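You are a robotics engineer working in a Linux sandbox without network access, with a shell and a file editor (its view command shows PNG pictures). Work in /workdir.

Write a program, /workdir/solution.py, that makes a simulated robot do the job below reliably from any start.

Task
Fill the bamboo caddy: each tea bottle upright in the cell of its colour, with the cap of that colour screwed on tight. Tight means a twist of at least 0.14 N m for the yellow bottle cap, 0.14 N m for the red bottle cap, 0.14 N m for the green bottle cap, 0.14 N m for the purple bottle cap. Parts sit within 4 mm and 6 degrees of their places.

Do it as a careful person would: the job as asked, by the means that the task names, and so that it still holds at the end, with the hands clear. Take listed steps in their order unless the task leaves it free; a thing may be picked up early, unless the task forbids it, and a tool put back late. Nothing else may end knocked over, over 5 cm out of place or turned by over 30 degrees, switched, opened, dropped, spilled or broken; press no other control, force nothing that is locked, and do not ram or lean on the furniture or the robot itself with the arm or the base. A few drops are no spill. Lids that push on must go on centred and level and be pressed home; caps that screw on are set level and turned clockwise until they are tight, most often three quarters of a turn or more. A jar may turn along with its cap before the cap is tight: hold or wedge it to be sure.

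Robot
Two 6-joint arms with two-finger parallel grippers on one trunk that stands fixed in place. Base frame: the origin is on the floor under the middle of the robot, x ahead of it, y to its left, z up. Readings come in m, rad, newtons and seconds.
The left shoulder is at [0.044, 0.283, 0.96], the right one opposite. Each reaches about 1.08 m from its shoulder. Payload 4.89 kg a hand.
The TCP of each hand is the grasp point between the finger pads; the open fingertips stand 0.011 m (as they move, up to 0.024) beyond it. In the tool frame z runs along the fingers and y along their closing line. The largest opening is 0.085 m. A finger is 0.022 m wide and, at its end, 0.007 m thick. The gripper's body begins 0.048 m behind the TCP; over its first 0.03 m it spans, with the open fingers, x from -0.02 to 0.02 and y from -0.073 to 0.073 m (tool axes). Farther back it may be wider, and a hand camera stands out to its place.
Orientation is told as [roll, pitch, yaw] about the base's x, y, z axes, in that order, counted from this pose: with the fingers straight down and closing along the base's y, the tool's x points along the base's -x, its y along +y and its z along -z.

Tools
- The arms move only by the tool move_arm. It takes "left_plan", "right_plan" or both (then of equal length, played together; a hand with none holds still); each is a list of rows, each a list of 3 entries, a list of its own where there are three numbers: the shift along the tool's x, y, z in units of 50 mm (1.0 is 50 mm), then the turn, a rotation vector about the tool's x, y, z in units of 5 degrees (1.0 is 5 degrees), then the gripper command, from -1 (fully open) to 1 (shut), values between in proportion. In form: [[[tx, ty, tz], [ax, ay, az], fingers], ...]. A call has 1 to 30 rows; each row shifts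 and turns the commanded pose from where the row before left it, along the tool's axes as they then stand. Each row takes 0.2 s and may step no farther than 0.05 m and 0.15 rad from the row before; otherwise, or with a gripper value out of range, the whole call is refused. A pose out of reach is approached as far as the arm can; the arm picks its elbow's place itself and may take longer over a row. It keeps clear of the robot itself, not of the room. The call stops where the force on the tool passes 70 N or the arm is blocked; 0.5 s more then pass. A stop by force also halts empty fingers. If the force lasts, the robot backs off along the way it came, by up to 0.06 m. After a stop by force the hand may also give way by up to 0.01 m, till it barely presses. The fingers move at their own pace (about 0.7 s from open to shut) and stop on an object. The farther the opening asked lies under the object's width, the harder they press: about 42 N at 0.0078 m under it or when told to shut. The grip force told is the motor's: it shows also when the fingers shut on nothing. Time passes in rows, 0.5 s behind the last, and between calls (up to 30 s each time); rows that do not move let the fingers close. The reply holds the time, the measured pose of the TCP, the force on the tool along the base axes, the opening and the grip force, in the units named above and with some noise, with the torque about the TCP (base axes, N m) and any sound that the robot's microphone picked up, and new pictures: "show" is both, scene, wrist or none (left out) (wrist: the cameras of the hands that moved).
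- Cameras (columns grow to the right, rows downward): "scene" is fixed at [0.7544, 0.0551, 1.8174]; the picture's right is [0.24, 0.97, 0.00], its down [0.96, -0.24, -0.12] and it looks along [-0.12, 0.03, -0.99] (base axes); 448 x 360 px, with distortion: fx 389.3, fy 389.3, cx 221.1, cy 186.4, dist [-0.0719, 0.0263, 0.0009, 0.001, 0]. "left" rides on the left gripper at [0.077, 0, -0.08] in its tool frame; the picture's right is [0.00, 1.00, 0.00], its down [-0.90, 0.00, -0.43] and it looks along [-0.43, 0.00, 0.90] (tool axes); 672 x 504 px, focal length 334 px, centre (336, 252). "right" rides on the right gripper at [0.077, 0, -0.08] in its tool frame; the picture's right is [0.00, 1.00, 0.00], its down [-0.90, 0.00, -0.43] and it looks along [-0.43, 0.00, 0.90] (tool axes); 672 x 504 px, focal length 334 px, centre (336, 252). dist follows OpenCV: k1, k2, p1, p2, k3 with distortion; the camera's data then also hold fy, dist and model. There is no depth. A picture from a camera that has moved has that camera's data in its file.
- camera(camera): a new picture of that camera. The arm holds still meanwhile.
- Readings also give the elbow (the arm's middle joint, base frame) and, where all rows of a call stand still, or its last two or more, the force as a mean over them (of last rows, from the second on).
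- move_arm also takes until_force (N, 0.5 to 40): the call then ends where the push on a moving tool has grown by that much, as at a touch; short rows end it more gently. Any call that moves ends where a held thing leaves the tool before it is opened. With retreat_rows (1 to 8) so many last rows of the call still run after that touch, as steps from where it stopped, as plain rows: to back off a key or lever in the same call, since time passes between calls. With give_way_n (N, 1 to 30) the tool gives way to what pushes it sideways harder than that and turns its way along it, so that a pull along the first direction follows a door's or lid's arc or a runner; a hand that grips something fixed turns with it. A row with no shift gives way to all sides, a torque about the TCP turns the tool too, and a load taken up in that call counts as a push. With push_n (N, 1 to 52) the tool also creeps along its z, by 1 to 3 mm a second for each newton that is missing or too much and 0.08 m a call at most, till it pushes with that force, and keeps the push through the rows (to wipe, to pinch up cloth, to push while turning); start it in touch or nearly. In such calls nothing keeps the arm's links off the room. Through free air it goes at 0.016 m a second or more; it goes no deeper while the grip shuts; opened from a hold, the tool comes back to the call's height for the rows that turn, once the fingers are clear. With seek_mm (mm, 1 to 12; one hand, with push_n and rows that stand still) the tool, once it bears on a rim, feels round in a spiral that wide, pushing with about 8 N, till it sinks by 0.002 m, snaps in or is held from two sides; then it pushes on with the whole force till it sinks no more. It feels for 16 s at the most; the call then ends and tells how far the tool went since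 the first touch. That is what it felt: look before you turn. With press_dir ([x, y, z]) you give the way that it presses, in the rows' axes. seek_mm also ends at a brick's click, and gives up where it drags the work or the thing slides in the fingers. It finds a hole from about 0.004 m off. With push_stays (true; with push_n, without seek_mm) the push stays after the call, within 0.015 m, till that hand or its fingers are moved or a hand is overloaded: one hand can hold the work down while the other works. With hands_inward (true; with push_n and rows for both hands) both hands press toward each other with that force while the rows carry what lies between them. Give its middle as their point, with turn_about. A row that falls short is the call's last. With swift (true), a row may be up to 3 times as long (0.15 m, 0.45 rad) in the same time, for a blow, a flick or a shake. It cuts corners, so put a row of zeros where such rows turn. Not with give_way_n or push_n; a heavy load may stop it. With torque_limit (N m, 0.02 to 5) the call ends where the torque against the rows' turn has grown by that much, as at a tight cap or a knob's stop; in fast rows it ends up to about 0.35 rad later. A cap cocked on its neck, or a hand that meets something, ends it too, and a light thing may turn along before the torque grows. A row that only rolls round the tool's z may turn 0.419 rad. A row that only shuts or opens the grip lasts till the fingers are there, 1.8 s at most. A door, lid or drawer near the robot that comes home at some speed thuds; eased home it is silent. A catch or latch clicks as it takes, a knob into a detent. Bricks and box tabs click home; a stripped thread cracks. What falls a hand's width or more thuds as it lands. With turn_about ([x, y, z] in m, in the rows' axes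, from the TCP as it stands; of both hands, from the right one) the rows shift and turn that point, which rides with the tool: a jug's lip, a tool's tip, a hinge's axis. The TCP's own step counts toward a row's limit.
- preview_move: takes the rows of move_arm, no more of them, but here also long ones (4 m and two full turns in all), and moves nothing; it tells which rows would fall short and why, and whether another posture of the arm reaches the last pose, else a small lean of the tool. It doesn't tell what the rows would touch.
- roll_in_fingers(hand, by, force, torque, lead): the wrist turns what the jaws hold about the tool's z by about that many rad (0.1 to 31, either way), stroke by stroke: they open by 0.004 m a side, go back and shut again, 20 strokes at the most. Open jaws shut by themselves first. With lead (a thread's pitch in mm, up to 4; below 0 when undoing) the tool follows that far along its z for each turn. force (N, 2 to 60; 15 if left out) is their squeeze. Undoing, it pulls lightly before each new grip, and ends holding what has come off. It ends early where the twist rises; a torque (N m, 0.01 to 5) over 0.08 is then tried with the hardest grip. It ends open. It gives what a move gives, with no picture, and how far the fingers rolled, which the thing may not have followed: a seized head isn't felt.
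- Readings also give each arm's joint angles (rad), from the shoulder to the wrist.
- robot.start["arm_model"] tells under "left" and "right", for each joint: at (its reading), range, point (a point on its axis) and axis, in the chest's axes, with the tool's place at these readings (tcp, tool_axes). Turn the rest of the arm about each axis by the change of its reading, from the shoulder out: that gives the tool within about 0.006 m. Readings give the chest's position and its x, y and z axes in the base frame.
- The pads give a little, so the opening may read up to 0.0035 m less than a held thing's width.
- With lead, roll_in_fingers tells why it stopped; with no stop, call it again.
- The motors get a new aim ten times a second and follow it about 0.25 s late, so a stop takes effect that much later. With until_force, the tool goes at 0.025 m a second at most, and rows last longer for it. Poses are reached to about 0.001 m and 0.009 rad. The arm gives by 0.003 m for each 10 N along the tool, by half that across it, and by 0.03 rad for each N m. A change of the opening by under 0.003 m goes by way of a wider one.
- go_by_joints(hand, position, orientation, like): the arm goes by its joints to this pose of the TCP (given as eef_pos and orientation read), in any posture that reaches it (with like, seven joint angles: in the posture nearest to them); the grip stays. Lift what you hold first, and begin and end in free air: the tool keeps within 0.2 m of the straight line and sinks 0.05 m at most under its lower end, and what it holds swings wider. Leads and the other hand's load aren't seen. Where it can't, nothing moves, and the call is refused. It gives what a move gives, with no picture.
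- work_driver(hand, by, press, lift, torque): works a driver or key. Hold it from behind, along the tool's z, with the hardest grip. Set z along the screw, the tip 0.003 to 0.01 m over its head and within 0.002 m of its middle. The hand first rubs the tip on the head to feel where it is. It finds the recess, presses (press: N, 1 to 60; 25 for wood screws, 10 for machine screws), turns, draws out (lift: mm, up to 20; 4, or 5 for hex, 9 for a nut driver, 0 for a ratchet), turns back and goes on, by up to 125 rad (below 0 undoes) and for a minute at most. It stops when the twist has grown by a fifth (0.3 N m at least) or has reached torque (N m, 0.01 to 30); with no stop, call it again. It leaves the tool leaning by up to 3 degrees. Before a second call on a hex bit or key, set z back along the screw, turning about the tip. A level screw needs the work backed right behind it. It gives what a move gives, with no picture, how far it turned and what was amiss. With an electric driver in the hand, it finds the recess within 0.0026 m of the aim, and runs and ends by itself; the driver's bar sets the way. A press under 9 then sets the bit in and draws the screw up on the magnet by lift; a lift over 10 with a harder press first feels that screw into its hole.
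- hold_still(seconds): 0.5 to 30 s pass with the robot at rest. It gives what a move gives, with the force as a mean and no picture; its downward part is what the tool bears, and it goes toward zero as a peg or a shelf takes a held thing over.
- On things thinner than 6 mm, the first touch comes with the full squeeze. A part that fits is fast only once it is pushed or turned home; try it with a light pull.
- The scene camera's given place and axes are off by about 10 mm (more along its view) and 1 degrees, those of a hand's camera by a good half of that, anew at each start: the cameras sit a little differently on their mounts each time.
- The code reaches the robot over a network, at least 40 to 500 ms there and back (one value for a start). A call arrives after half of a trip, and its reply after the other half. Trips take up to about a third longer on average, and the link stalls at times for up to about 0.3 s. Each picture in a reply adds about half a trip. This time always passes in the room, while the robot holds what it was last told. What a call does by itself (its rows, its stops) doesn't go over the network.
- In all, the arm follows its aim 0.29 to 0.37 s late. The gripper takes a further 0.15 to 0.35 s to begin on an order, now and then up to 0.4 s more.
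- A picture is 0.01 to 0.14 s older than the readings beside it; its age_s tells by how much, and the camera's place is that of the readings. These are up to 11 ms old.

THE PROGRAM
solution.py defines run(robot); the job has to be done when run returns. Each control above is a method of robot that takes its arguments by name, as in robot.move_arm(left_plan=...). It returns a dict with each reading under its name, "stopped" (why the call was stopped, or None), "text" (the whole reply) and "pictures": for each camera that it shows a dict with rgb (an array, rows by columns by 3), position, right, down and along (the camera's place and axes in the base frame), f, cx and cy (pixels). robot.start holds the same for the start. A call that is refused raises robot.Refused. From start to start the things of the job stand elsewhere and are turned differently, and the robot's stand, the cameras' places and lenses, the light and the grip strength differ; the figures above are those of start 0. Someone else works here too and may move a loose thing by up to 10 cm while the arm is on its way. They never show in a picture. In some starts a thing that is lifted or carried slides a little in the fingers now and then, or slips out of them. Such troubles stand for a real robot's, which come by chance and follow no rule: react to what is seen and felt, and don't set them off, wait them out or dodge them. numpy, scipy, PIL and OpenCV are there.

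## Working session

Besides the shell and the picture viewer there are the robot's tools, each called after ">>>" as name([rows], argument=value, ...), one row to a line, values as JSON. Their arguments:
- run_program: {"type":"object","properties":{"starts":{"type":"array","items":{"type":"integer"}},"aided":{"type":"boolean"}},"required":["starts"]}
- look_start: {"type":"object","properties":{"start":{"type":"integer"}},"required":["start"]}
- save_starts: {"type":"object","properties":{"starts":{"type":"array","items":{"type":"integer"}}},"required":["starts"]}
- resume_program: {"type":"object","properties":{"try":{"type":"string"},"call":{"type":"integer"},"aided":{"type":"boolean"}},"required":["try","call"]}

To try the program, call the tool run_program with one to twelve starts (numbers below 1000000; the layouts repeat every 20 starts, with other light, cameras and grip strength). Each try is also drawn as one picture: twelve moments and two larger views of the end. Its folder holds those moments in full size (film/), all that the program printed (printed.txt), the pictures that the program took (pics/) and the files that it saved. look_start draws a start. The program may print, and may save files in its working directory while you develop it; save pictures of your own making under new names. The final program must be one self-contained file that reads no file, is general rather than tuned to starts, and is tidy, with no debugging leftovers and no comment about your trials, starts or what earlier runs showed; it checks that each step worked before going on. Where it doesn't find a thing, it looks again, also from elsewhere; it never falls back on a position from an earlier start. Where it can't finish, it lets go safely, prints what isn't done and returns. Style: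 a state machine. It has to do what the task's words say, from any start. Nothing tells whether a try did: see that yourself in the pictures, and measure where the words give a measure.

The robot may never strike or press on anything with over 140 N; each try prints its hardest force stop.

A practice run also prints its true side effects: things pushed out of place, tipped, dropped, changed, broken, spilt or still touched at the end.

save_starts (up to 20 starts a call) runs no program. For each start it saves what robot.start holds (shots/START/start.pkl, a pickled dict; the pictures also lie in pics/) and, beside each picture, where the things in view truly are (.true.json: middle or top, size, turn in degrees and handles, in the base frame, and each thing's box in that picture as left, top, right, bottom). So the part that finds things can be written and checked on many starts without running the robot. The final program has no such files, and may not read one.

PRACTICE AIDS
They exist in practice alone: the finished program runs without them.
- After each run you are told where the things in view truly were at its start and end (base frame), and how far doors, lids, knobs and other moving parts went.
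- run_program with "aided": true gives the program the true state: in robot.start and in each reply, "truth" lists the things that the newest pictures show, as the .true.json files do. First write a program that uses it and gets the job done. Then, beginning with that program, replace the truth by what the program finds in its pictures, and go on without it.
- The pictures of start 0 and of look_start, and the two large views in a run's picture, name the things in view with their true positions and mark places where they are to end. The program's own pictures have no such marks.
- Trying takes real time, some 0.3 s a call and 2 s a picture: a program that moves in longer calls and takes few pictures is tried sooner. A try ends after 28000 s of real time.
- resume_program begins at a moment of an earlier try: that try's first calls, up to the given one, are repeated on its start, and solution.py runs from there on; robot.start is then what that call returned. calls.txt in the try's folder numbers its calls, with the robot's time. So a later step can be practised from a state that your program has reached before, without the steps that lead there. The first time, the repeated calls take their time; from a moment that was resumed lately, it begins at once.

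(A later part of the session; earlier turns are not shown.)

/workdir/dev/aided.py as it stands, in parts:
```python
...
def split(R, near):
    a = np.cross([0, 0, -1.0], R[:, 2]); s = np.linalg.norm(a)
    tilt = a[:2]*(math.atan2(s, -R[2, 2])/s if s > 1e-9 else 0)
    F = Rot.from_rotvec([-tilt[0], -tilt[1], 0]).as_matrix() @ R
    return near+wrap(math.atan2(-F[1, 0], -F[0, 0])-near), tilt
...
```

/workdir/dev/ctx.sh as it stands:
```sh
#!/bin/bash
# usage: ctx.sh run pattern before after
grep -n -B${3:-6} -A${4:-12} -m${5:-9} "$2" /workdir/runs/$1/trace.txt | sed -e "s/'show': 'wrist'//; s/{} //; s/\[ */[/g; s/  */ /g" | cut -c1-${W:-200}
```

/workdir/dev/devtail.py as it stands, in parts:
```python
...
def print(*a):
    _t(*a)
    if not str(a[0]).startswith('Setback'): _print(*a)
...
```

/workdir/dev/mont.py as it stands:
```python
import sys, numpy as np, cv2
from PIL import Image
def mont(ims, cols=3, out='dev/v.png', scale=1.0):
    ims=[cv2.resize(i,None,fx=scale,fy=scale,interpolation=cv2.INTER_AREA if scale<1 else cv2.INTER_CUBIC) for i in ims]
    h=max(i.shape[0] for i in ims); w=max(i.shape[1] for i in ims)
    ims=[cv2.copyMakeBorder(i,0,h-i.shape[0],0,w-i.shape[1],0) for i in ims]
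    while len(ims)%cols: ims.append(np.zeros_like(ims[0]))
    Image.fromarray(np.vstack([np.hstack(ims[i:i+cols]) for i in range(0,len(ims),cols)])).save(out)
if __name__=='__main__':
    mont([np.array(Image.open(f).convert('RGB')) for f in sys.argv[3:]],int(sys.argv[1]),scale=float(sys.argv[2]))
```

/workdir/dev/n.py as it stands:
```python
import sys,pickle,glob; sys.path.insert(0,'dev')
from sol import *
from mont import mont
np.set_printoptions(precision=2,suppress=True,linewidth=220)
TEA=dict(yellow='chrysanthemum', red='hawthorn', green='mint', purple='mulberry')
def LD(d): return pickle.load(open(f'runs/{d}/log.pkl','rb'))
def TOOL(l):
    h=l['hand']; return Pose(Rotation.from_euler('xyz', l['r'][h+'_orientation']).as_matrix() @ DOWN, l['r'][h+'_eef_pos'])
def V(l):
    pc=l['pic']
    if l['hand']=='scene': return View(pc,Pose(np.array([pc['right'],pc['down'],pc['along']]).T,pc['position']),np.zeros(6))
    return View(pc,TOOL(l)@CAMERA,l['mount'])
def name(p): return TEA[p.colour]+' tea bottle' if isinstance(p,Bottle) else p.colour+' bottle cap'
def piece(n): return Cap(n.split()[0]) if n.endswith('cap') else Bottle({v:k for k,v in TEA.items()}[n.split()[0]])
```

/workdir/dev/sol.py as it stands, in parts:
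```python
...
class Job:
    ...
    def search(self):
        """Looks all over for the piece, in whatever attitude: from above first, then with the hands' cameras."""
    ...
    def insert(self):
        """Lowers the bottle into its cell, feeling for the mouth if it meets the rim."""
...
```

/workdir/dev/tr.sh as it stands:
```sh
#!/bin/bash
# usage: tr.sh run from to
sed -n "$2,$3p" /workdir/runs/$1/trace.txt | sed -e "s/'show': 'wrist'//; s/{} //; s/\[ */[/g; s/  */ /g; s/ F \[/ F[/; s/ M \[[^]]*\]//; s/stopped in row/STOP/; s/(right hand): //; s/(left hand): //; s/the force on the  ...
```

View /workdir/dev/v.png

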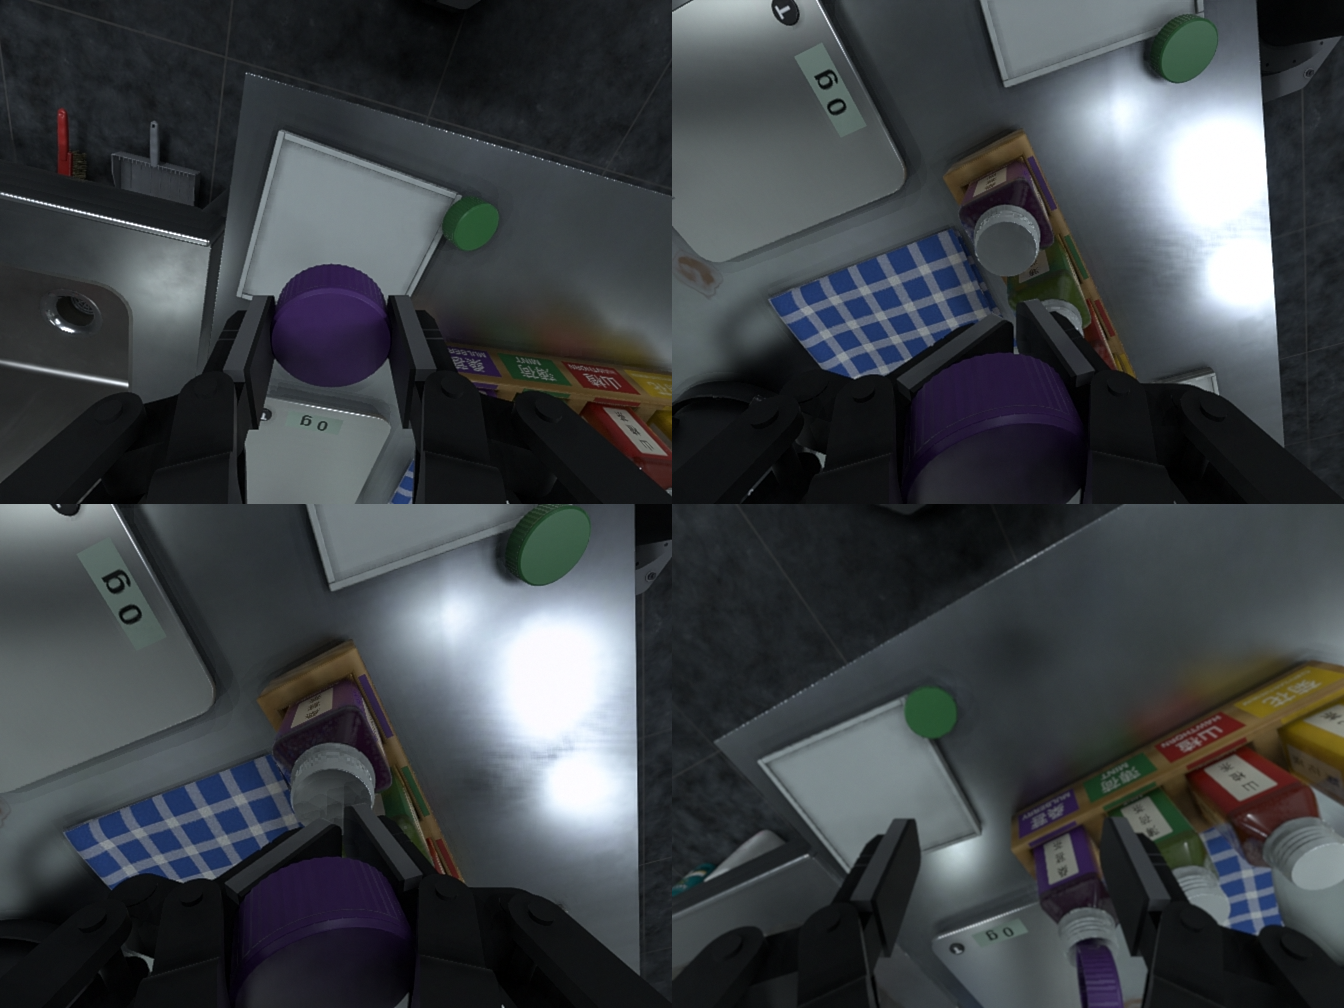

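```bash
cd /workdir && grep -c "grip True" runs/01[0-5]*/trace.txt | awk -F: '{s+=$2}END{print s}'; grep -n "grip False" runs/0*/trace.txt | sed -e 's/  */ /g' | cut -c1-220; python - <<'E'
import re,glob,numpy as np
E=[]
for f in sorted(glob.glob('runs/01[2-5]*/trace.txt')):
    for i,t in enumerate(open(f)):
        if 'grip True' in t and 'err' in t:
            e=np.array(list(map(float,re.search(r'err \[(.*?)\]',t).group(1).split())))
            if np.abs(e).max()>2.5: print(f,i+1,re.sub(' +',' ',t.strip())[:170])
E
```

```text
832
runs/014_start61/trace.txt:231: grip False [0.0649 0. 0.0148] [ 0.1 86.1 -0. ] at [0.5922 0.3293 0.9809] tilt 86.1 brg -83 err [ 3.2 -28.7 3.9] true tilt 100 yaw 88.0
runs/014_start62/trace.txt:355: grip False [0.0486 0.0006 0.0751] [ 0.2 36.1 -0. ] at [0.7514 0.0561 1.0056] tilt 0.1 err [ -0.6 0.1 -16.4] true tilt 4 yaw -179.0
runs/014_start67/trace.txt:196: grip False [-0.0641 -0. 0.016 ] [ -0. -85. 0.] at [0.5339 0.0168 0.9784] tilt 85.0 brg 114 err [ 7.9 -17.2 -0.6] true tilt 90 yaw 43.0
runs/014_start67/trace.txt:201: grip False [-0.0641 -0. 0.016 ] [ -0. -85. 0.] at [ 0.5595 -0.002 0.9793] tilt 90.2 brg -120 err [ 9.5 17. 0.3] true tilt 95 yaw -124.0
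runs/014_start70/trace.txt:317: grip False [-0.083 -0.0001 0.0187] [ -0.1 -84.9 0. ] at [0.7661 0.0548 0.9771] tilt 85.1 brg -112 err [-3.9 -9.2 1.1] true tilt 92 yaw -113.0
runs/014_start70/trace.txt:322: grip False [-0.083 -0.0001 0.0187] [ -0.1 -84.9 0. ] at [0.7385 0.0651 0.9781] tilt 90.0 brg 114 err [-3.5 9.1 0.1] true tilt 87 yaw -71.0
runs/014_start73/trace.txt:470: grip False [-0.0644 -0.0004 0.0123] [ -0.5 -90.2 0. ] at [ 0.6629 -0.0181 0.9767] tilt 90.2 brg -95 err [ -3.1 -32.1 -0.3] true tilt 90 yaw -105.0
runs/014_start73/trace.txt:475: grip False [-0.0644 -0.0004 0.0123] [ -0.5 -90.2 0. ] at [ 0.6888 -0.001 0.9772] tilt 90.1 brg 108 err [-10.2 30. 0.2] true tilt 90 yaw 87.0
runs/014_start78/trace.txt:196: grip False [0.0629 0.0002 0.0112] [-0.2 89.9 0. ] at [0.497 0.1194 0.9786] tilt 89.7 brg 135 err [ 12. -12.6 -0.4] true tilt 89 yaw 45.0
runs/015_start96/trace.txt:391: grip False [-0.001 -0.0003 0.0263] [ 0.2 -0. 0. ] at [0.7192 0.0027 1.0033] tilt 0.1 err [ -0.8 -0.3 -43.7] true tilt 12 yaw 128.0
runs/015_start96/trace.txt:394: grip False [-0.001 -0.0003 0.0263] [ 0.2 -0. 0. ] at [0.7182 0.0026 0.9568] tilt 0.1 err [ -0.8 0.6 -44.2] true tilt 12 yaw 128.0
runs/015_start98/trace.txt:771: grip False [-0.0005 0. 0.0251] [-0.3 -0.9 0. ] at [ 0.6099 -0.2266 0.974 ] tilt 1.0 err [ -0.1 0.4 -40. ] true tilt 1 yaw -90.0
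runs/014_start61/trace.txt 236 grip True [0.0726 0.0006 0.0289] [ 0.1 75.2 -0. ] at [0.56 0.0801 0.978 ] tilt 79.0 brg 54 err [11. 16.1 3. ] true tilt 99 yaw -130.0
runs/014_start61/trace.txt 251 grip True [ 0.0575 -0.0001 0.0819] [-0.2 37.5 0. ] at [0.5591 0.0799 0.9203] tilt 87.7 brg 54 err [4.1 5.9 0.3] true tilt 90 yaw -126.0
runs/014_start61/trace.txt 254 grip True [ 0.0575 -0.0004 0.082 ] [-0.2 37.6 0. ] at [0.5655 0.0889 0.8907] tilt 0.4 err [ 0.5 -0.1 7.7] true tilt 178 yaw -126.0
runs/014_start61/trace.txt 298 grip True [-0.0623 0.0003 0.011 ] [ 0.1 -88.9 0. ] at [ 0.7209 -0.0877 0.9796] tilt 89.1 brg -86 err [-1.1 16.3 0.6] true tilt 90 yaw 20.0
runs/014_start62/trace.txt 183 grip True [0.0678 0.0001 0.0091] [-0.4 92.2 0. ] at [0.851 0.267 0.9783] tilt 92.3 brg 2 err [-17. 0. 0.3] true tilt 92 yaw 92.0
runs/014_start62/trace.txt 188 grip True [0.0678 0.0001 0.0089] [ 0. 92.3 -0. ] at [0.6637 0.1201 0.9785] tilt 90.0 brg -112 err [ 6.7 16.1 -0.5] true tilt 89 yaw -22.0
runs/014_start62/trace.txt 223 grip True [-0.0621 0.0003 0.0105] [ 0.2 -89.4 0. ] at [0.7123 0.0184 0.9803] tilt 89.1 brg 154 err [14.3 -6.6 0.3] true tilt 90 yaw -18.0
runs/014_start62/trace.txt 228 grip True [-0.0615 0.0003 0.01 ] [ 0. -89.8 0. ] at [ 0.7034 -0.0098 0.9793] tilt 90.5 brg -112 err [ 5.4 15.2 0.3] true tilt 90 yaw -103.0
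runs/014_start62/trace.txt 242 grip True [0.0485 0.0001 0.0753] [-0.1 36.3 0. ] at [ 0.7032 -0.008 0.9166] tilt 86.6 brg -112 err [ 6.2 16. -0.4] true tilt 90 yaw 77.0
runs/014_start62/trace.txt 245 grip True [0.0488 0.0003 0.075 ] [ 0.1 36.8 -0. ] at [ 0.7044 -0.0101 0.9001] tilt 0.8 err [ 0.4 -0.1 -16.9] true tilt 3 yaw 68.0
runs/014_start62/trace.txt 255 grip True [0.0494 0.0007 0.0745] [ 0.4 36.9 -0. ] at [0.7274 0.0232 1.0048] tilt 0.5 err [ -0.6 0.2 -17.2] true tilt 3 yaw 159.0
runs/014_start62/trace.txt 265 grip True [0.0481 0.0001 0.0752] [-0. 35.7 0. ] at [ 0.6652 -0.0264 1.0052] tilt 1.3 err [ -0.8 0.6 -16.8] true tilt 3 yaw 158.0
runs/014_start62/trace.txt 275 grip True [0.049 0.0005 0.0747] [ 0.1 36.5 -0. ] at [ 0.7297 -0.04 1.005 ] tilt 0.7 err [ -1.3 1. -17. ] true tilt 4 yaw 158.0
runs/014_start62/trace.txt 285 grip True [0.048 0.0004 0.0757] [ 0.2 35.6 -0. ] at [ 0.6569 -0.0653 1.0058] tilt 1.0 err [ -0.1 0.7 -17.2] true tilt 3 yaw 158.0
runs/014_start62/trace.txt 295 grip True [0.0485 0.0004 0.075 ] [ 0.2 36.2 -0. ] at [ 0.6489 -0.1042 1.0067] tilt 0.2 err [ -1.1 0.8 -16.3] true tilt 4 yaw 158.0
runs/014_start62/trace.txt 305 grip True [0.051 0.0012 0.0737] [ 0.8 38.4 -0. ] at [0.7123 0.0643 1.0075] tilt 2.2 err [ -0.7 1.3 -17.5] true tilt 3 yaw 158.0
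runs/014_start62/trace.txt 315 grip True [0.0497 0.0008 0.0725] [ 0.6 38.2 -0. ] at [0.6398 0.0078 1.0061] tilt 0.5 err [ -0.2 -0.2 -15.9] true tilt 1 yaw 158.0
runs/014_start62/trace.txt 325 grip True [0.0505 0.0006 0.0738] [ 0.2 37.9 -0. ] at [ 0.7531 -0.0077 1.0023] tilt 0.7 err [ -0.9 0.3 -16.7] true tilt 1 yaw 158.0
runs/014_start62/trace.txt 335 grip True [0.0489 0.0005 0.0747] [ 0.1 36.5 -0. ] at [0.6877 0.0317 1.0056] tilt 1.3 err [ -0.3 0.7 -17.4] true tilt 2 yaw 158.0
runs/014_start62/trace.txt 345 grip True [0.0486 0.0006 0.0751] [ 0.2 36.1 -0. ] at [ 0.6943 -0.0641 1.0065] tilt 0.4 err [ -0.7 -0.1 -16.5] true tilt 3 yaw 158.0
runs/014_start62/trace.txt 365 grip True [0.0508 0.0006 0.0743] [ 0.6 38.7 -0. ] at [ 0.7615 -0.0667 1.0068] tilt 2.2 err [ -0.5 0.3 -17.2] true tilt 3 yaw -180.0
runs/014_start62/trace.txt 375 grip True [0.0486 0.0001 0.0757] [ 0.3 36.5 -0. ] at [0.632 0.1988 1.0031] tilt 2.1 err [ -0. -0.2 -16.9] true tilt 1 yaw 158.0
runs/014_start62/trace.txt 385 grip True [0.0491 0.0009 0.0753] [ 0.1 37.1 -0. ] at [0.7112 0.1032 1.0061] tilt 0.7 err [ -0.8 0.2 -16.9] true tilt 3 yaw -112.0
runs/014_start62/trace.txt 395 grip True [0.0479 0.0003 0.0762] [ 0.1 35.6 -0. ] at [0.632 0.1589 1.0068] tilt 1.6 err [ 0. -0.1 -17.2] true tilt 3 yaw 158.0
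runs/014_start64/trace.txt 186 grip True [ 0.0634 -0.0004 0.0129] [-0.3 88.9 0. ] at [0.824 0.3926 0.9785] tilt 89.1 brg -11 err [-17. 2.6 -0.5] true tilt 88 yaw -101.0
runs/014_start64/trace.txt 191 grip True [ 0.0628 -0.0002 0.0138] [-0.7 87.6 0. ] at [0.6674 0.1094 0.9778] tilt 88.3 brg 47 err [-11.6 -11.6 -0.2] true tilt 89 yaw -43.0
runs/014_start64/trace.txt 205 grip True [0.0488 0.0008 0.0723] [ 0.3 39.2 -0. ] at [0.6672 0.11 0.9179] tilt 89.8 brg 47 err [-11.8 -12. -0.1] true tilt 90 yaw -43.0
runs/014_start64/trace.txt 208 grip True [0.0479 0.0002 0.0726] [-0.2 38.5 0. ] at [0.6672 0.1093 0.9017] tilt 0.8 err [ 0.2 0.3 -16.3] true tilt 0 yaw -43.0
runs/014_start64/trace.txt 218 grip True [ 0.0469 -0.0002 0.0751] [ 0.2 37.2 -0. ] at [0.6754 0.1474 1.0045] tilt 1.2 err [ 0.4 -0.6 -17.5] true tilt 1 yaw -111.0
runs/014_start64/trace.txt 228 grip True [ 0.0466 -0.0003 0.0752] [ 0. 36.9 -0. ] at [0.6509 0.069 1.0054] tilt 0.4 err [ -0.1 -0. -17.6] true tilt 2 yaw -111.0
runs/014_start64/trace.txt 238 grip True [ 0.047 -0.0004 0.0752] [ 0.1 37.3 -0. ] at [ 0.6513 -0.1321 1.0057] tilt 0.7 err [ 0.3 -0.1 -17.3] true tilt 3 yaw -133.0
runs/014_start64/trace.txt 248 grip True [ 0.0465 -0.0005 0.0754] [-0.2 36.9 0. ] at [ 0.6518 -0.1706 1.0063] tilt 0.7 err [ 0.8 -0.6 -17.7] true tilt 2 yaw -133.0
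runs/014_start64/trace.txt 258 grip True [ 0.0467 -0.0002 0.0752] [ 0.1 37. -0. ] at [0.7045 0.124 1.0088] tilt 0.6 err [ 0.5 0. -17.2] true tilt 3 yaw -111.0
runs/014_start64/trace.txt 268 grip True [ 0.0442 -0.0003 0.0728] [ 0.1 36.8 -0. ] at [0.6517 0.1809 1.0111] tilt 0.3 err [ 0.7 -1.1 -7.9] true tilt 1 yaw -111.0
runs/014_start64/trace.txt 278 grip True [ 0.0445 -0.0004 0.0725] [-0. 37.1 0. ] at [0.6358 0.0287 1.0058] tilt 0.6 err [ 0.8 -0.3 -8.2] true tilt 2 yaw -111.0
runs/014_start64/trace.txt 288 grip True [ 0.0444 -0.0001 0.0728] [-0.1 37. 0. ] at [ 0.7626 -0.0592 1.0076] tilt 0.3 err [ 0.6 0.8 -7.4] true tilt 1 yaw -44.0
runs/014_start64/trace.txt 298 grip True [ 0.045 -0.0001 0.0721] [-0. 37.4 0. ] at [0.6342 0.1409 1.0073] tilt 0.8 err [ 0.2 -0.1 -7.7] true tilt 2 yaw -110.0
runs/014_start67/trace.txt 215 grip True [0.0494 0.0007 0.0739] [ 0.7 37.7 -0. ] at [ 0.5595 -0.0025 0.9176] tilt 88.0 brg -121 err [ 8.5 14.5 -0.4] true tilt 90 yaw -114.0
runs/014_start67/trace.txt 218 grip True [0.0499 0.0004 0.0714] [ 0.7 39.1 -0. ] at [ 0.5592 -0.0016 0.9028] tilt 1.6 err [ -0.8 0.4 -15.2] true tilt 2 yaw 59.0
runs/014_start67/trace.txt 228 grip True [0.0506 0.0007 0.0734] [ 0.7 38.5 -0. ] at [0.5836 0.0314 1.0025] tilt 0.9 err [ -0.4 -0.6 -17.5] true tilt 1 yaw 149.0
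runs/014_start67/trace.txt 238 grip True [0.0494 0.0006 0.0775] [ 0.3 35.9 -0. ] at [ 0.569 -0.0419 1.0018] tilt 2.5 err [ -0. 0.1 -17.2] true tilt 1 yaw 149.0
runs/014_start67/trace.txt 248 grip True [0.0499 0.001 0.0768] [ 0.8 36.5 -0. ] at [0.5597 0.0632 1.0069] tilt 0.8 err [ -0.3 0.2 -17.1] true tilt 3 yaw 149.0
runs/014_start67/trace.txt 258 grip True [0.0512 0.0005 0.0764] [ 0.4 37.9 -0. ] at [ 0.5603 -0.0815 1.0048] tilt 1.4 err [ 0.3 0.5 -17.2] true tilt 3 yaw 149.0
runs/014_start70/trace.txt 239 grip True [0.0653 0. 0.0096] [ 0.3 90.2 -0. ] at [0.7166 0.1934 0.981 ] tilt 90.2 brg -111 err [ 5.6 16.4 0. ] true tilt 90 yaw -137.0
runs/014_start70/trace.txt 244 grip True [0.0653 0.0003 0.0096] [-0. 90.5 0. ] at [ 0.7144 -0.086 0.9796] tilt 90.4 brg 68 err [ -6.6 -16. -0.4] true tilt 90 yaw 86.0
runs/014_start70/trace.txt 339 grip True [0.043 0.0002 0.0713] [-0.2 37.5 0. ] at [0.7331 0.0655 0.9147] tilt 87.7 brg 115 err [-5.9 12.5 0.7] true tilt 93 yaw 110.0
runs/014_start70/trace.txt 433 grip True [0.0651 0.0002 0.0104] [ 0.5 89.8 -0. ] at [ 0.7067 -0.0468 0.9797] tilt 90.2 brg -67 err [-7.3 15.2 0.7] true tilt 90 yaw 81.0
runs/014_start70/trace.txt 438 grip True [0.0652 0.0003 0.0098] [ 0.8 90.2 -0. ] at [ 0.7138 -0.0626 0.98 ] tilt 90.2 brg -67 err [-7.2 15.4 -0. ] true tilt 90 yaw -24.0
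runs/014_start70/trace.txt 628 grip True [0.0005 0.0004 0.0086] [ 143.6 -106.9 0. ] at [ 0.6817 -0.0956 0.973 ] tilt 179.1 err [-0.3 -0.6 3. ] true tilt 180 yaw -126.0
runs/014_start73/trace.txt 238 grip True [-0.0604 0.0006 0.0206] [ 0.7 -82.4 0. ] at [0.855 0.3502 0.9776] tilt 82.7 brg -180 err [-12. 0.2 1.6] true tilt 96 yaw -162.0
runs/014_start73/trace.txt 243 grip True [-0.0568 0.0006 0.0208] [ 0.4 -82.2 0. ] at [ 0.6793 -0.1258 0.9753] tilt 89.9 brg -117 err [ -7.7 -13.8 -0.7] true tilt 89 yaw 1.0
runs/014_start73/trace.txt 355 grip True [0.0632 0.0005 0.0121] [ 0.3 90.9 -0. ] at [ 0.6523 -0.1108 0.9766] tilt 90.8 brg 63 err [ -7.7 -14.8 -0.4] true tilt 90 yaw -153.0
runs/014_start73/trace.txt 360 grip True [0.0634 0.0005 0.012 ] [ 0.1 90.6 -0. ] at [ 0.6628 -0.0018 0.9765] tilt 89.4 brg 86 err [ -2.2 -17.8 -0.5] true tilt 89 yaw 104.0
runs/014_start73/trace.txt 491 grip True [ 0.0603 -0.0006 0.0828] [-0.6 39.7 0. ] at [ 0.692 -0.0133 0.9192] tilt 90.1 brg 108 err [-6. 17.7 0.2] true tilt 90 yaw -165.0
runs/014_start73/trace.txt 494 grip True [ 0.0639 -0.0006 0.0843] [-0.8 41.1 0. ] at [ 0.6901 -0.0004 0.8822] tilt 1.7 err [-0.9 -0.4 15.2] true tilt 180 yaw 108.0
runs/014_start76/trace.txt 158 grip True [0.084 0.0007 0.0139] [ 0.4 88.3 -0. ] at [0.648 0.3603 0.9782] tilt 88.1 brg 168 err [13. -3.7 0.2] true tilt 90 yaw -102.0
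runs/014_start76/trace.txt 163 grip True [0.0839 0.0011 0.0135] [ 0.4 88.9 -0. ] at [0.5727 0.1441 0.9779] tilt 90.5 brg 72 err [ -4.3 -12.9 0.9] true tilt 92 yaw 162.0
runs/014_start76/trace.txt 178 grip True [0.0509 0.0011 0.0748] [ 0.3 37.6 -0. ] at [0.5705 0.1429 0.9186] tilt 88.2 brg 73 err [ -5.5 -15.1 0.6] true tilt 90 yaw 162.0
runs/014_start76/trace.txt 181 grip True [0.049 0.0011 0.0767] [ 0.6 35.2 -0. ] at [0.5733 0.144 0.8978] tilt 2.6 err [ -0.7 -1. -16.2] true tilt 2 yaw 163.0
runs/014_start76/trace.txt 191 grip True [0.0511 0.0015 0.0747] [ 0.7 37.5 -0. ] at [0.596 0.097 1.0066] tilt 2.5 err [ -2. 1. -16.4] true tilt 4 yaw 73.0
runs/014_start76/trace.txt 201 grip True [0.0497 0.0007 0.0751] [ 0.2 36.4 -0. ] at [0.605 0.1676 1.0049] tilt 1.2 err [ -1. 0.6 -15.1] true tilt 2 yaw 73.0
runs/014_start76/trace.txt 211 grip True [0.0495 0.0008 0.0753] [ 0.3 36.3 -0. ] at [0.5737 0.1928 1.0056] tilt 0.2 err [ -1.3 0.8 -16.4] true tilt 3 yaw 73.0
runs/014_start76/trace.txt 221 grip True [0.0495 0.0009 0.0753] [ 0.3 36.3 -0. ] at [0.6047 0.2164 1.0051] tilt 0.2 err [ -1.3 0.4 -15.9] true tilt 3 yaw 73.0
runs/014_start76/trace.txt 231 grip True [0.0498 0.001 0.0751] [ 0.4 36.5 -0. ] at [0.6214 0.1291 1.006 ] tilt 0.4 err [ -1.6 1.1 -16. ] true tilt 3 yaw 73.0
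runs/014_start76/trace.txt 241 grip True [0.0498 0.001 0.0751] [ 0.4 36.5 -0. ] at [0.558 0.1066 1.0057] tilt 0.3 err [ -1. 0.6 -16.3] true tilt 3 yaw 73.0
runs/014_start76/trace.txt 251 grip True [0.0493 0.0006 0.0755] [ 0.2 36.2 -0. ] at [0.5669 0.2323 1.0057] tilt 0.2 err [ -1.1 0.3 -16.3] true tilt 3 yaw 95.0
runs/014_start76/trace.txt 261 grip True [0.0506 0.0009 0.075 ] [ 0.6 37. -0. ] at [0.6297 0.0723 1.0038] tilt 1.0 err [ -0.3 1.3 -16.2] true tilt 3 yaw 28.0
runs/014_start76/trace.txt 271 grip True [0.0503 0.0005 0.0756] [ 0.3 36.6 -0. ] at [0.5576 0.065 1.0047] tilt 0.3 err [ -1.4 1. -16.3] true tilt 2 yaw 50.0
runs/014_start76/trace.txt 281 grip True [ 0.0494 -0.0001 0.0767] [-0.2 35.6 0. ] at [ 0.734 -0.0878 1.0047] tilt 1.1 err [ -1. 0.2 -16.3] true tilt 3 yaw 73.0
runs/014_start76/trace.txt 291 grip True [0.049 0.0006 0.0769] [ 0.4 35.4 -0. ] at [0.5419 0.2647 1.0072] tilt 0.7 err [ -1.1 -0.3 -16.8] true tilt 4 yaw 95.0
runs/014_start76/trace.txt 301 grip True [ 0.0489 -0. 0.078 ] [-0.2 35.2 0. ] at [0.541 0.0247 1.0041] tilt 0.4 err [ -1. -0.3 -16.9] true tilt 4 yaw 95.0
runs/014_start76/trace.txt 311 grip True [0.0507 0.0002 0.0756] [ 0.2 37.9 -0. ] at [ 0.5422 -0.0156 1.0068] tilt 2.8 err [ -0.8 -0.6 -16.2] true tilt 4 yaw 95.0
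runs/014_start76/trace.txt 321 grip True [0.0512 0.0004 0.075 ] [ 0.2 37.6 -0. ] at [ 0.6274 -0.0107 1.0052] tilt 0.1 err [ 1.4 0.3 -15.8] true tilt 2 yaw -85.0
runs/014_start76/trace.txt 331 grip True [0.0509 0.0002 0.075 ] [-0.1 37.4 0. ] at [0.6366 0.1923 1.0036] tilt 0.2 err [ 0.6 1.3 -16.4] true tilt 2 yaw 5.0
runs/014_start76/trace.txt 341 grip True [0.0508 0.0005 0.0752] [ 0.2 37.3 -0. ] at [0.6456 0.0321 1.0059] tilt 0.6 err [ -1.4 0.1 -16.1] true tilt 2 yaw 118.0
runs/014_start76/trace.txt 531 grip True [ 0.0009 -0.0002 0.0128] [-146.1 -102.8 0. ] at [ 0.5827 -0.0433 0.9661] tilt 178.5 err [-1.3 -1.3 3.1] true tilt 179 yaw 135.0
runs/014_start78/trace.txt 191 grip True [0.0629 0.0002 0.0112] [-0.2 89.9 0. ] at [0.5756 0.4105 0.9789] tilt 89.9 brg 29 err [-15.4 -8.5 -0.1] true tilt 89 yaw -61.0
runs/014_start78/trace.txt 210 grip True [0.0403 0.0012 0.0815] [ 0.1 36.2 -0. ] at [0.4953 0.1204 0.9127] tilt 86.4 brg 135 err [ 11.3 -12.6 -0.3] true tilt 90 yaw 45.0
runs/014_start78/trace.txt 213 grip True [0.0415 0.001 0.0791] [-0.3 37.6 0. ] at [0.4961 0.1201 0.902 ] tilt 1.7 err [ 0.1 -1.9 -16. ] true tilt 4 yaw 45.0
runs/014_start78/trace.txt 223 grip True [0.0403 0.0004 0.0808] [-0.2 35.7 0. ] at [0.5113 0.079 1.0103] tilt 1.6 err [ -0.7 1. -15.7] true tilt 3 yaw -112.0
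runs/014_start78/trace.txt 233 grip True [0.0407 0.0003 0.0806] [-0. 36.8 0. ] at [ 0.5036 -0.0642 1.0092] tilt 1.1 err [ -1.4 0.8 -15.8] true tilt 4 yaw -90.0
runs/014_start78/trace.txt 243 grip True [0.0404 0.0002 0.0819] [ 0. 36.1 -0. ] at [ 0.6891 -0.1209 1.0103] tilt 0.6 err [ 0.1 0.1 -16.7] true tilt 3 yaw -112.0
runs/014_start78/trace.txt 529 grip True [-0.0003 -0.0003 0.0246] [-0.6 4.8 0. ] at [0.4972 0.051 0.9731] tilt 5.0 err [-1.8 2. 6.1] true tilt 37 yaw -70.0
runs/014_start78/trace.txt 535 grip True [ 0. -0.0003 0.0243] [-0.5 6. 0. ] at [0.5786 0.1922 1.0053] tilt 5.8 err [-2.4 -0.8 6.3] true tilt 37 yaw -5.0
```

```bash
cd /workdir && W=210 dev/ctx.sh 015_start83 "!! SETBACK the [hrp]" 12 1 | grep -v "picture\|Setback in"; W=210 dev/ctx.sh 015_start90 "did not find bare" 22 10 | grep -v "picture\|Setback in"
```

```text
70- find yellow bottle 0.92 at [0.7738 0.2593 0.8711] tilt 0.3 err [0.8 -0.7 -0.9] true tilt 0 yaw -82.0
71- find red bottle 0.28 at [0.6464 0.326 0.8699] tilt 1.5 err [-4.6 28. -6.1] true tilt 30 yaw -168.0
72- find purple bottle 0.94 at [0.7672 0.3454 0.8717] tilt 0.2 err [0.2 0.4 -0.3] true tilt 0 yaw -90.0
73- find green bottle 0.63 at [0.6952 0.2464 0.8707] tilt 2.5 err [6.2 2.4 -3.3] true tilt 6 yaw -141.0
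74-== grasp green bottle left
75- 83.9 l n9 [0.6941, 0.2478, 0.9762] [0.0, 0.0, 0.691] F [0.4, 0.1, 0.0] M [-0.02, -0.02, -0.02] w 0.0662 
76- 85.2 l n2 {, 'until_force': 6} [0.6944, 0.2465, 0.9715] [0.002, 0.002, 0.691] F [-0.2, -0.3, -0.1] M [-0.02, 0.01, -0.01] w 0.0662 
78- fit green bottle 0.84 at [0.6889 0.2442 0.8733] tilt 5.7 err [-0.1 0.2 -0.7] true tilt 6 yaw -141.0
79- 86.7 l n2 [0.6915, 0.2464, 0.974] [0.002, 0.002, 0.683] F [0.9, 0.0, 0.3] M [-0.03, 0.0, 0.0] w 0.0662 
80- 88.9 l n16 {'until_force': 6} [0.6901, 0.2461, 0.9516] [0.002, 0.0, 0.683] F [1.3, 0.2, 1.9] M [0.02, 0.01, -0.03] w 0.0666 stopped in row 8 (left hand): the force on the tool changed by as much as was aske
81:!! SETBACK the hand met something on its way down to the green bottle
--
149-== choose yellow bottle left
150-== locate red bottle left
151- 167.8 l n17 [0.687, 0.3456, 1.0528] [-0.002, -0.007, 0.096] F [-0.9, 0.1, 0.0] M [0.0, -0.04, 0.0] w 0.0655 
153- find green bottle 0.5 at [0.6907 0.243 0.871 ] tilt 5.0 err [1.7 -1. -3. ] true tilt 6 yaw -141.0
154- find red bottle 0.45 at [0.6614 0.2736 0.8702] tilt 0.6 err [10.4 -24.4 -5.8] true tilt 30 yaw -167.0
155- 172.7 l n6 [0.6843, 0.3493, 1.0211] [-0.445, 0.0, 0.096] F [0.3, -0.7, 0.0] M [-0.01, -0.03, 0.02] w 0.0655 
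157- 176.0 l n11 [0.6983, 0.2046, 1.0199] [0.45, -0.002, 0.094] F [-0.2, 0.4, -0.7] M [0.02, -0.03, 0.0] w 0.0655 
159- tri red bottle 0.85 at [0.6509 0.2983 0.8752] tilt 29.6 err [-0.1 0.3 -0.8] true tilt 30 yaw -167.0
160-== grasp red bottle left
161:!! SETBACK the red bottle cannot be gripped where it is
--
437-== choose red cap right
438-== locate purple cap right
439- 558.4 r n19 [0.6483, -0.2595, 1.0047] [0.002, 0.0, 0.044] F [-0.3, -0.3, -0.8] M [0.0, -0.01, -0.01] w 0.0659 
441- find yellow cap 0.97 at [0.6202 -0.1653 0.8162] tilt 0.1 err [0.2 1.7 -2.8] true tilt 5 yaw -72.0
442- find green cap 1.0 at [0.6932 -0.1811 0.8151] tilt 0.0 err [0.2 0.9 -1.9] true tilt 0 yaw -87.0
443- find purple cap 1.0 at [0.6211 -0.2611 0.8154] tilt 0.6 err [0.1 -0.1 -1.6] true tilt 0 yaw -87.0
444-== grasp purple cap right
445- 561.2 r n4 [0.6221, -0.2601, 0.9768] [0.002, 0.0, 0.002] F [0.6, 0.0, -0.2] M [0.02, 0.0, -0.01] w 0.0593 
446- 567.1 r n25 {, 'until_force': 6} [0.6216, -0.261, 0.8611] [0.002, 0.0, 0.002] F [0.7, -0.1, -0.2] M [0.0, -0.04, 0.01] w 0.0593 
448- fit purple cap 0.0 at [0.6211 -0.2611 0.8154] tilt 0.6 err [-38.9 -24.1 -1.6] true tilt 0 yaw -89.0
449:!! SETBACK the purple cap has moved
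812- find purple cap 0.92 at [0.7185 0.0809 0.8144] tilt 1.0 err [-0.5 -0.1 5.4] true tilt 180 yaw -157.0
813-1159.4 r n8 [0.6949, 0.1508, 0.9901] [-0.45, -0.117, 0.515] F [0.8, 0.1, -0.8] M [-0.01, -0.02, 0.02] w 0.0662 
815-1162.6 r n11 [0.7805, 0.0319, 0.9897] [0.449, -0.001, 0.487] F [-0.2, 0.2, 0.2] M [0.0, -0.03, -0.02] w 0.0662 
817- tri purple cap 0.9 at [0.7188 0.0809 0.8104] tilt 179.0 err [-0.2 -0.1 1.4] true tilt 180 yaw -157.0
818-== turn_over purple cap right
819-1167.8 r n18 [0.4499, -0.4203, 1.1301] [0.0, 0.0, -0.003] F [0.6, -0.2, 0.5] M [0.0, 0.02, 0.0] w 0.0662 
820-1171.7 l n15 [0.7388, 0.1273, 0.9743] [0.002, 0.956, 1.18] F [-0.2, 1.2, 0.7] M [0.01, 0.0, 0.0] w 0.0586 
821-1177.5 l n25 {, 'until_force': 6} [0.738, 0.1269, 0.8539] [0.0, 0.956, 1.18] F [-1.1, 0.1, 0.3] M [0.0, 0.01, -0.01] w 0.0586 
823- fit purple cap 0.89 at [0.7192 0.0823 0.8108] tilt 179.2 err [0.2 1.3 1.8] true tilt 180 yaw -157.0
824-1178.7 l n1 [0.7379, 0.128, 0.8543] [0.005, 0.965, 1.183] F [-0.2, -1.0, 0.1] M [0.0, 0.0, -0.01] w 0.0586 
825-1181.5 l n10 {'until_force': 6} [0.7237, 0.0923, 0.8273] [0.007, 0.965, 1.183] F [0.3, -0.2, -1.0] M [0.0, -0.02, -0.03] w 0.0586 
826-1183.1 l n1 [0.7236, 0.0922, 0.8273] [0.005, 0.966, 1.183] F [0.9, 1.3, 1.0] M [0.02, -0.01, 0.0] w 0.0409 
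827-1185.5 l n8 [0.7229, 0.0916, 0.9246] [0.005, 0.966, 1.183] F [0.0, 0.3, -0.1] M [0.02, 0.02, -0.03] w 0.0409 
829- grip True [-0.0007 0.0002 0.0143] [0.6 128.1 -0. ] at [0.7181 0.0807 0.9069] tilt 176.6 err [0.1 0.7 0.9] true tilt 180 yaw -157.0
830-1189.5 l n15 [0.7116, 0.0646, 0.9252] [-0.012, -0.668, 1.187] F [0.3, 0.0, 0.4] M [-0.01, -0.01, -0.01] w 0.0409 
832- grip True [-0.0013 0.0002 0.015 ] [2.1 129.5 -0. ] at [0.719 0.0825 0.914 ] tilt 91.3 brg 67 err [-0. -0.5 0. ] true tilt 86 yaw 154.0
833-1194.2 l n17 {'until_force': 4} [0.7122, 0.0628, 0.8513] [-0.021, -0.684, 1.185] F [0.7, -0.8, 3.6] M [-0.04, -0.06, -0.04] w 0.0359 stopped in row 17 (left hand): the force on the tool changed by as much a
834:!! SETBACK the hand did not find bare table
836-== recover purple cap left
837-1197.0 l n10 [0.7125, 0.0638, 0.989] [-0.011, -0.687, 1.178] F [0.2, -0.3, 0.3] M [0.01, -0.01, 0.03] w 0.0359 
838-== deliver purple cap left
839-== set_down purple cap left
840-1199.9 l n28 [0.7141, 0.0558, 0.9893] [0.248, -0.372, 0.553] F [0.4, 0.4, -0.5] M [-0.02, 0.04, 0.0] w 0.0001 stopped in row 8 (left hand): the held thing left the tool; the commanded pose is now the 
842-!! SETBACK the purple cap slipped out
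844-== recover purple cap left
845-1201.4 l n1 [0.714, 0.0556, 0.9893] [0.248, -0.374, 0.553] F [-0.2, -0.5, -1.6] M [0.0, 0.01, -0.02] w 0.0167 
```

```bash
cd /workdir && W=210 dev/tr.sh 015_start98 760 830 | grep -v "pic "; python - <<'E'
import sys; sys.path.insert(0,'dev')
from n import *
L=LD('015_start98')
idx=[i for i,l in enumerate(L) if l['held']=='red bottle cap']; print(idx)
mont([L[i]['pic']['rgb'] for i in idx[:4]],2,scale=0.7)
E
```

```text
== grasp red cap right
1162.2 r n4 [0.6125, -0.2277, 0.9748] [0.002, -0.003, -0.004] F[0.6, -0.8, 0.2] w 0.0586 
1168.3 r n25 {, 'until_force': 6} [0.6121, -0.2262, 0.8606] [0.002, -0.003, -0.004] F[-1.0, 0.3, -0.1] w 0.0586 
 fit red cap 0.99 at [0.6106 -0.2256 0.8172] tilt 1.0 err [-0.4 0.4 0.2] true tilt 0 yaw -89.0
1170.1 r n1 [0.6116, -0.226, 0.8621] [-0.004, 0.004, 0.004] F[0.0, 1.0, 0.0] w 0.0586 
1171.5 r n1 [0.6105, -0.2256, 0.8622] [-0.004, 0.002, 0.004] F[0.5, 0.3, 0.2] w 0.0586 
1173.8 r n6 {'until_force': 6} [0.6104, -0.2258, 0.8337] [-0.004, 0.002, 0.004] F[-0.6, -1.6, -0.4] w 0.0586 
1176.2 r n1 [0.6103, -0.2258, 0.8333] [-0.004, 0.002, 0.004] F[0.0, 0.2, 0.3] w 0.041 
1180.0 r n10 [0.6096, -0.2266, 0.9901] [-0.002, 0.0, 0.003] F[0.6, 0.5, -0.4] w 0.0386 
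 grip False [-0.0005 0. 0.0251] [-0.3 -0.9 0. ] at [0.6099 -0.2266 0.974 ] tilt 1.0 err [-0.1 0.4 -40. ] true tilt 1 yaw -90.0
1184.8 r n11 [0.5452, 0.0225, 0.9904] [0.0, 0.009, -1.18] F[0.2, -0.6, -0.5] w 0.0386 
1188.2 r n11 [0.5454, 0.0241, 0.8607] [0.002, 1.134, -1.187] F[-1.9, -0.9, 5.2] w 0.0393 
1191.1 r n4 [0.5456, 0.024, 0.8607] [0.002, 1.134, -1.187] F[0.1, -0.5, -0.6] w 0.0853 
Setback in grasp: TEST DROP
== recover red cap right
1192.4 r n1 [0.5456, 0.024, 0.8607] [0.002, 1.134, -1.187] F[0.1, -0.1, 0.0] w 0.0853 
1195.6 r n10 [0.5465, 0.0223, 0.9889] [0.009, 1.152, -1.171] F[-1.3, 0.1, 0.0] w 0.0853 
== choose red cap right
== locate yellow cap right
1200.6 r n16 [0.5607, -0.1236, 0.9994] [0.016, 0.004, 0.305] F[-0.1, 0.4, 0.5] w 0.0658 
 find purple bottle 0.73 at [0.5515 -0.065 0.8262] tilt 90.0 brg 157 err [-0.5 0. 2.2] true tilt 90 yaw 158.0
 find red cap 0.86 at [0.5328 0.0507 0.8141] tilt 0.4 err [-0.2 -3.3 5.1] true tilt 0 yaw -158.0
 find green cap 0.96 at [0.6098 -0.15 0.8159] tilt 0.0 err [0.8 0. -1.1] true tilt 0 yaw -89.0
 find purple cap 0.94 at [0.5484 -0.2433 0.8172] tilt 0.3 err [0.4 -1.3 -0.8] true tilt 5 yaw -108.0
 find yellow cap 0.94 at [0.5369 -0.1325 0.8155] tilt 0.3 err [0.9 0.5 -3.5] true tilt 5 yaw 0.0
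== grasp yellow cap right
1206.3 r n5 [0.5364, -0.1337, 0.9723] [0.003, -0.004, 0.789] F[-0.1, 0.3, -0.3] w 0.0593 
1212.3 r n24 {, 'until_force': 6} [0.536, -0.1329, 0.8579] [0.004, -0.003, 0.787] F[-0.2, 1.1, 0.5] w 0.0593 
 fit yellow cap 0.98 at [0.5353 -0.1324 0.8194] tilt 2.9 err [-0.7 0.6 0.4] true tilt 5 yaw 0.0
1214.9 r n5 {'until_force': 6} [0.5356, -0.1317, 0.8346] [0.004, -0.003, 0.787] F[-0.7, 0.7, 0.1] w 0.0593 
1217.5 r n1 [0.5356, -0.1317, 0.8348] [0.004, -0.003, 0.787] F[0.3, 1.0, 0.8] w 0.0418 
1220.6 r n10 [0.5342, -0.1332, 0.9902] [0.004, -0.003, 0.787] F[0.0, -0.6, 0.3] w 0.0414 
 grip True [0. 0.0005 0.0249] [2.5 -4.8 0. ] at [0.5336 -0.1336 0.9743] tilt 5.7 err [-0.4 0.4 0.3] true tilt 4 yaw 0.0
1226.1 r n17 [0.5047, 0.1518, 0.9899] [0.0, 0.0, -1.175] F[-0.2, -0.5, -0.4] w 0.041 
1229.4 r n11 [0.5034, 0.1511, 0.8617] [0.026, 1.147, -1.166] F[-5.2, -1.0, 4.5] w 0.041 
1233.0 r n4 [0.5021, 0.1515, 0.8614] [0.035, 1.143, -1.162] F[-4.7, 1.1, 1.6] w 0.085 
Setback in grasp: TEST DROP
== recover yellow cap right
1234.3 r n1 [0.5021, 0.1515, 0.8614] [0.035, 1.143, -1.162] F[-4.9, 0.5, 2.4] w 0.085 
1237.2 r n9 [0.5064, 0.1512, 0.9892] [0.0, 1.154, -1.176] F[-0.2, 0.3, -0.1] w 0.0853 
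== choose yellow cap right
== locate green cap right
1242.8 r n18 [0.6421, -0.1418, 1.0004] [0.0, 0.009, 0.248] F[-0.1, -0.2, -0.2] w 0.0662 
 find purple bottle 0.73 at [0.5515 -0.0647 0.8248] tilt 90.6 brg 157 err [-0.5 0.3 0.8] true tilt 90 yaw 158.0
 find red cap 0.91 at [0.5356 0.0493 0.8132] tilt 0.9 err [0.6 -3.7 4.2] true tilt 0 yaw -157.0
 find purple cap 0.71 at [0.5472 -0.2446 0.8144] tilt 1.0 err [-0.8 -2.6 -3.6] true tilt 5 yaw -108.0
 find green cap 1.0 at [0.6094 -0.1497 0.816 ] tilt 0.3 err [0.4 0.3 -1. ] true tilt 0 yaw -89.0
== grasp green cap right
1248.2 r n7 [0.6118, -0.1491, 0.9746] [0.0, 0.007, -0.524] F[-0.5, -0.1, 0.2] w 0.0583 
1254.1 r n24 {, 'until_force': 6} [0.611, -0.1491, 0.8595] [0.0, 0.007, -0.522] F[0.2, 0.9, 0.1] w 0.0583 
 fit green cap 0.99 at [0.609 -0.1495 0.8177] tilt 0.3 err [-0. 0.5 0.7] true tilt 0 yaw -89.0
1255.8 r n1 [0.6102, -0.1499, 0.8616] [-0.005, -0.004, -0.522] F[0.8, 0.1, -0.5] w 0.0583 
1257.1 r n1 [0.6091, -0.1493, 0.8615] [0.001, 0.0, -0.522] F[-0.4, 0.3, -0.7] w 0.0583 
1259.5 r n6 {'until_force': 6} [0.6088, -0.1493, 0.8346] [0.001, 0.0, -0.522] F[-0.5, -0.7, -0.5] w 0.0583 
1261.9 r n1 [0.6089, -0.1494, 0.8347] [0.001, 0.0, -0.522] F[-0.5, 0.1, -0.1] w 0.0405 
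1265.0 r n10 [0.6093, -0.1484, 0.9909] [0.003, 0.0, -0.522] F[-0.2, 0.4, 0.5] w 0.0405 
 grip True [-0.0003 0.0001 0.0259] [-0.9 -0.1 0. ] at [0.6097 -0.1483 0.974 ] tilt 0.7 err [-0.3 -0.3 1. ] true tilt 0 yaw -89.0
== deliver green cap right
== seat green cap right
1270.1 r n18 [0.6286, 0.0638, 1.0188] [0.003, 0.002, 1.328] F[-0.3, 0.6, 0.5] w 0.0405 
 fit green bottle 0.83 at [0.6301 0.0641 0.874 ] tilt 0.1 err [0.1 0.1 0. ] true tilt 0 yaw 23.0
 grip True [-0.0002 0.0001 0.0258] [-1.4 0.1 0. ] at [0.6283 0.0641 1.002 ] tilt 1.2 err [-0.7 0.1 0. ] true tilt 0 yaw 17.0
[151, 165, 166, 167]
```

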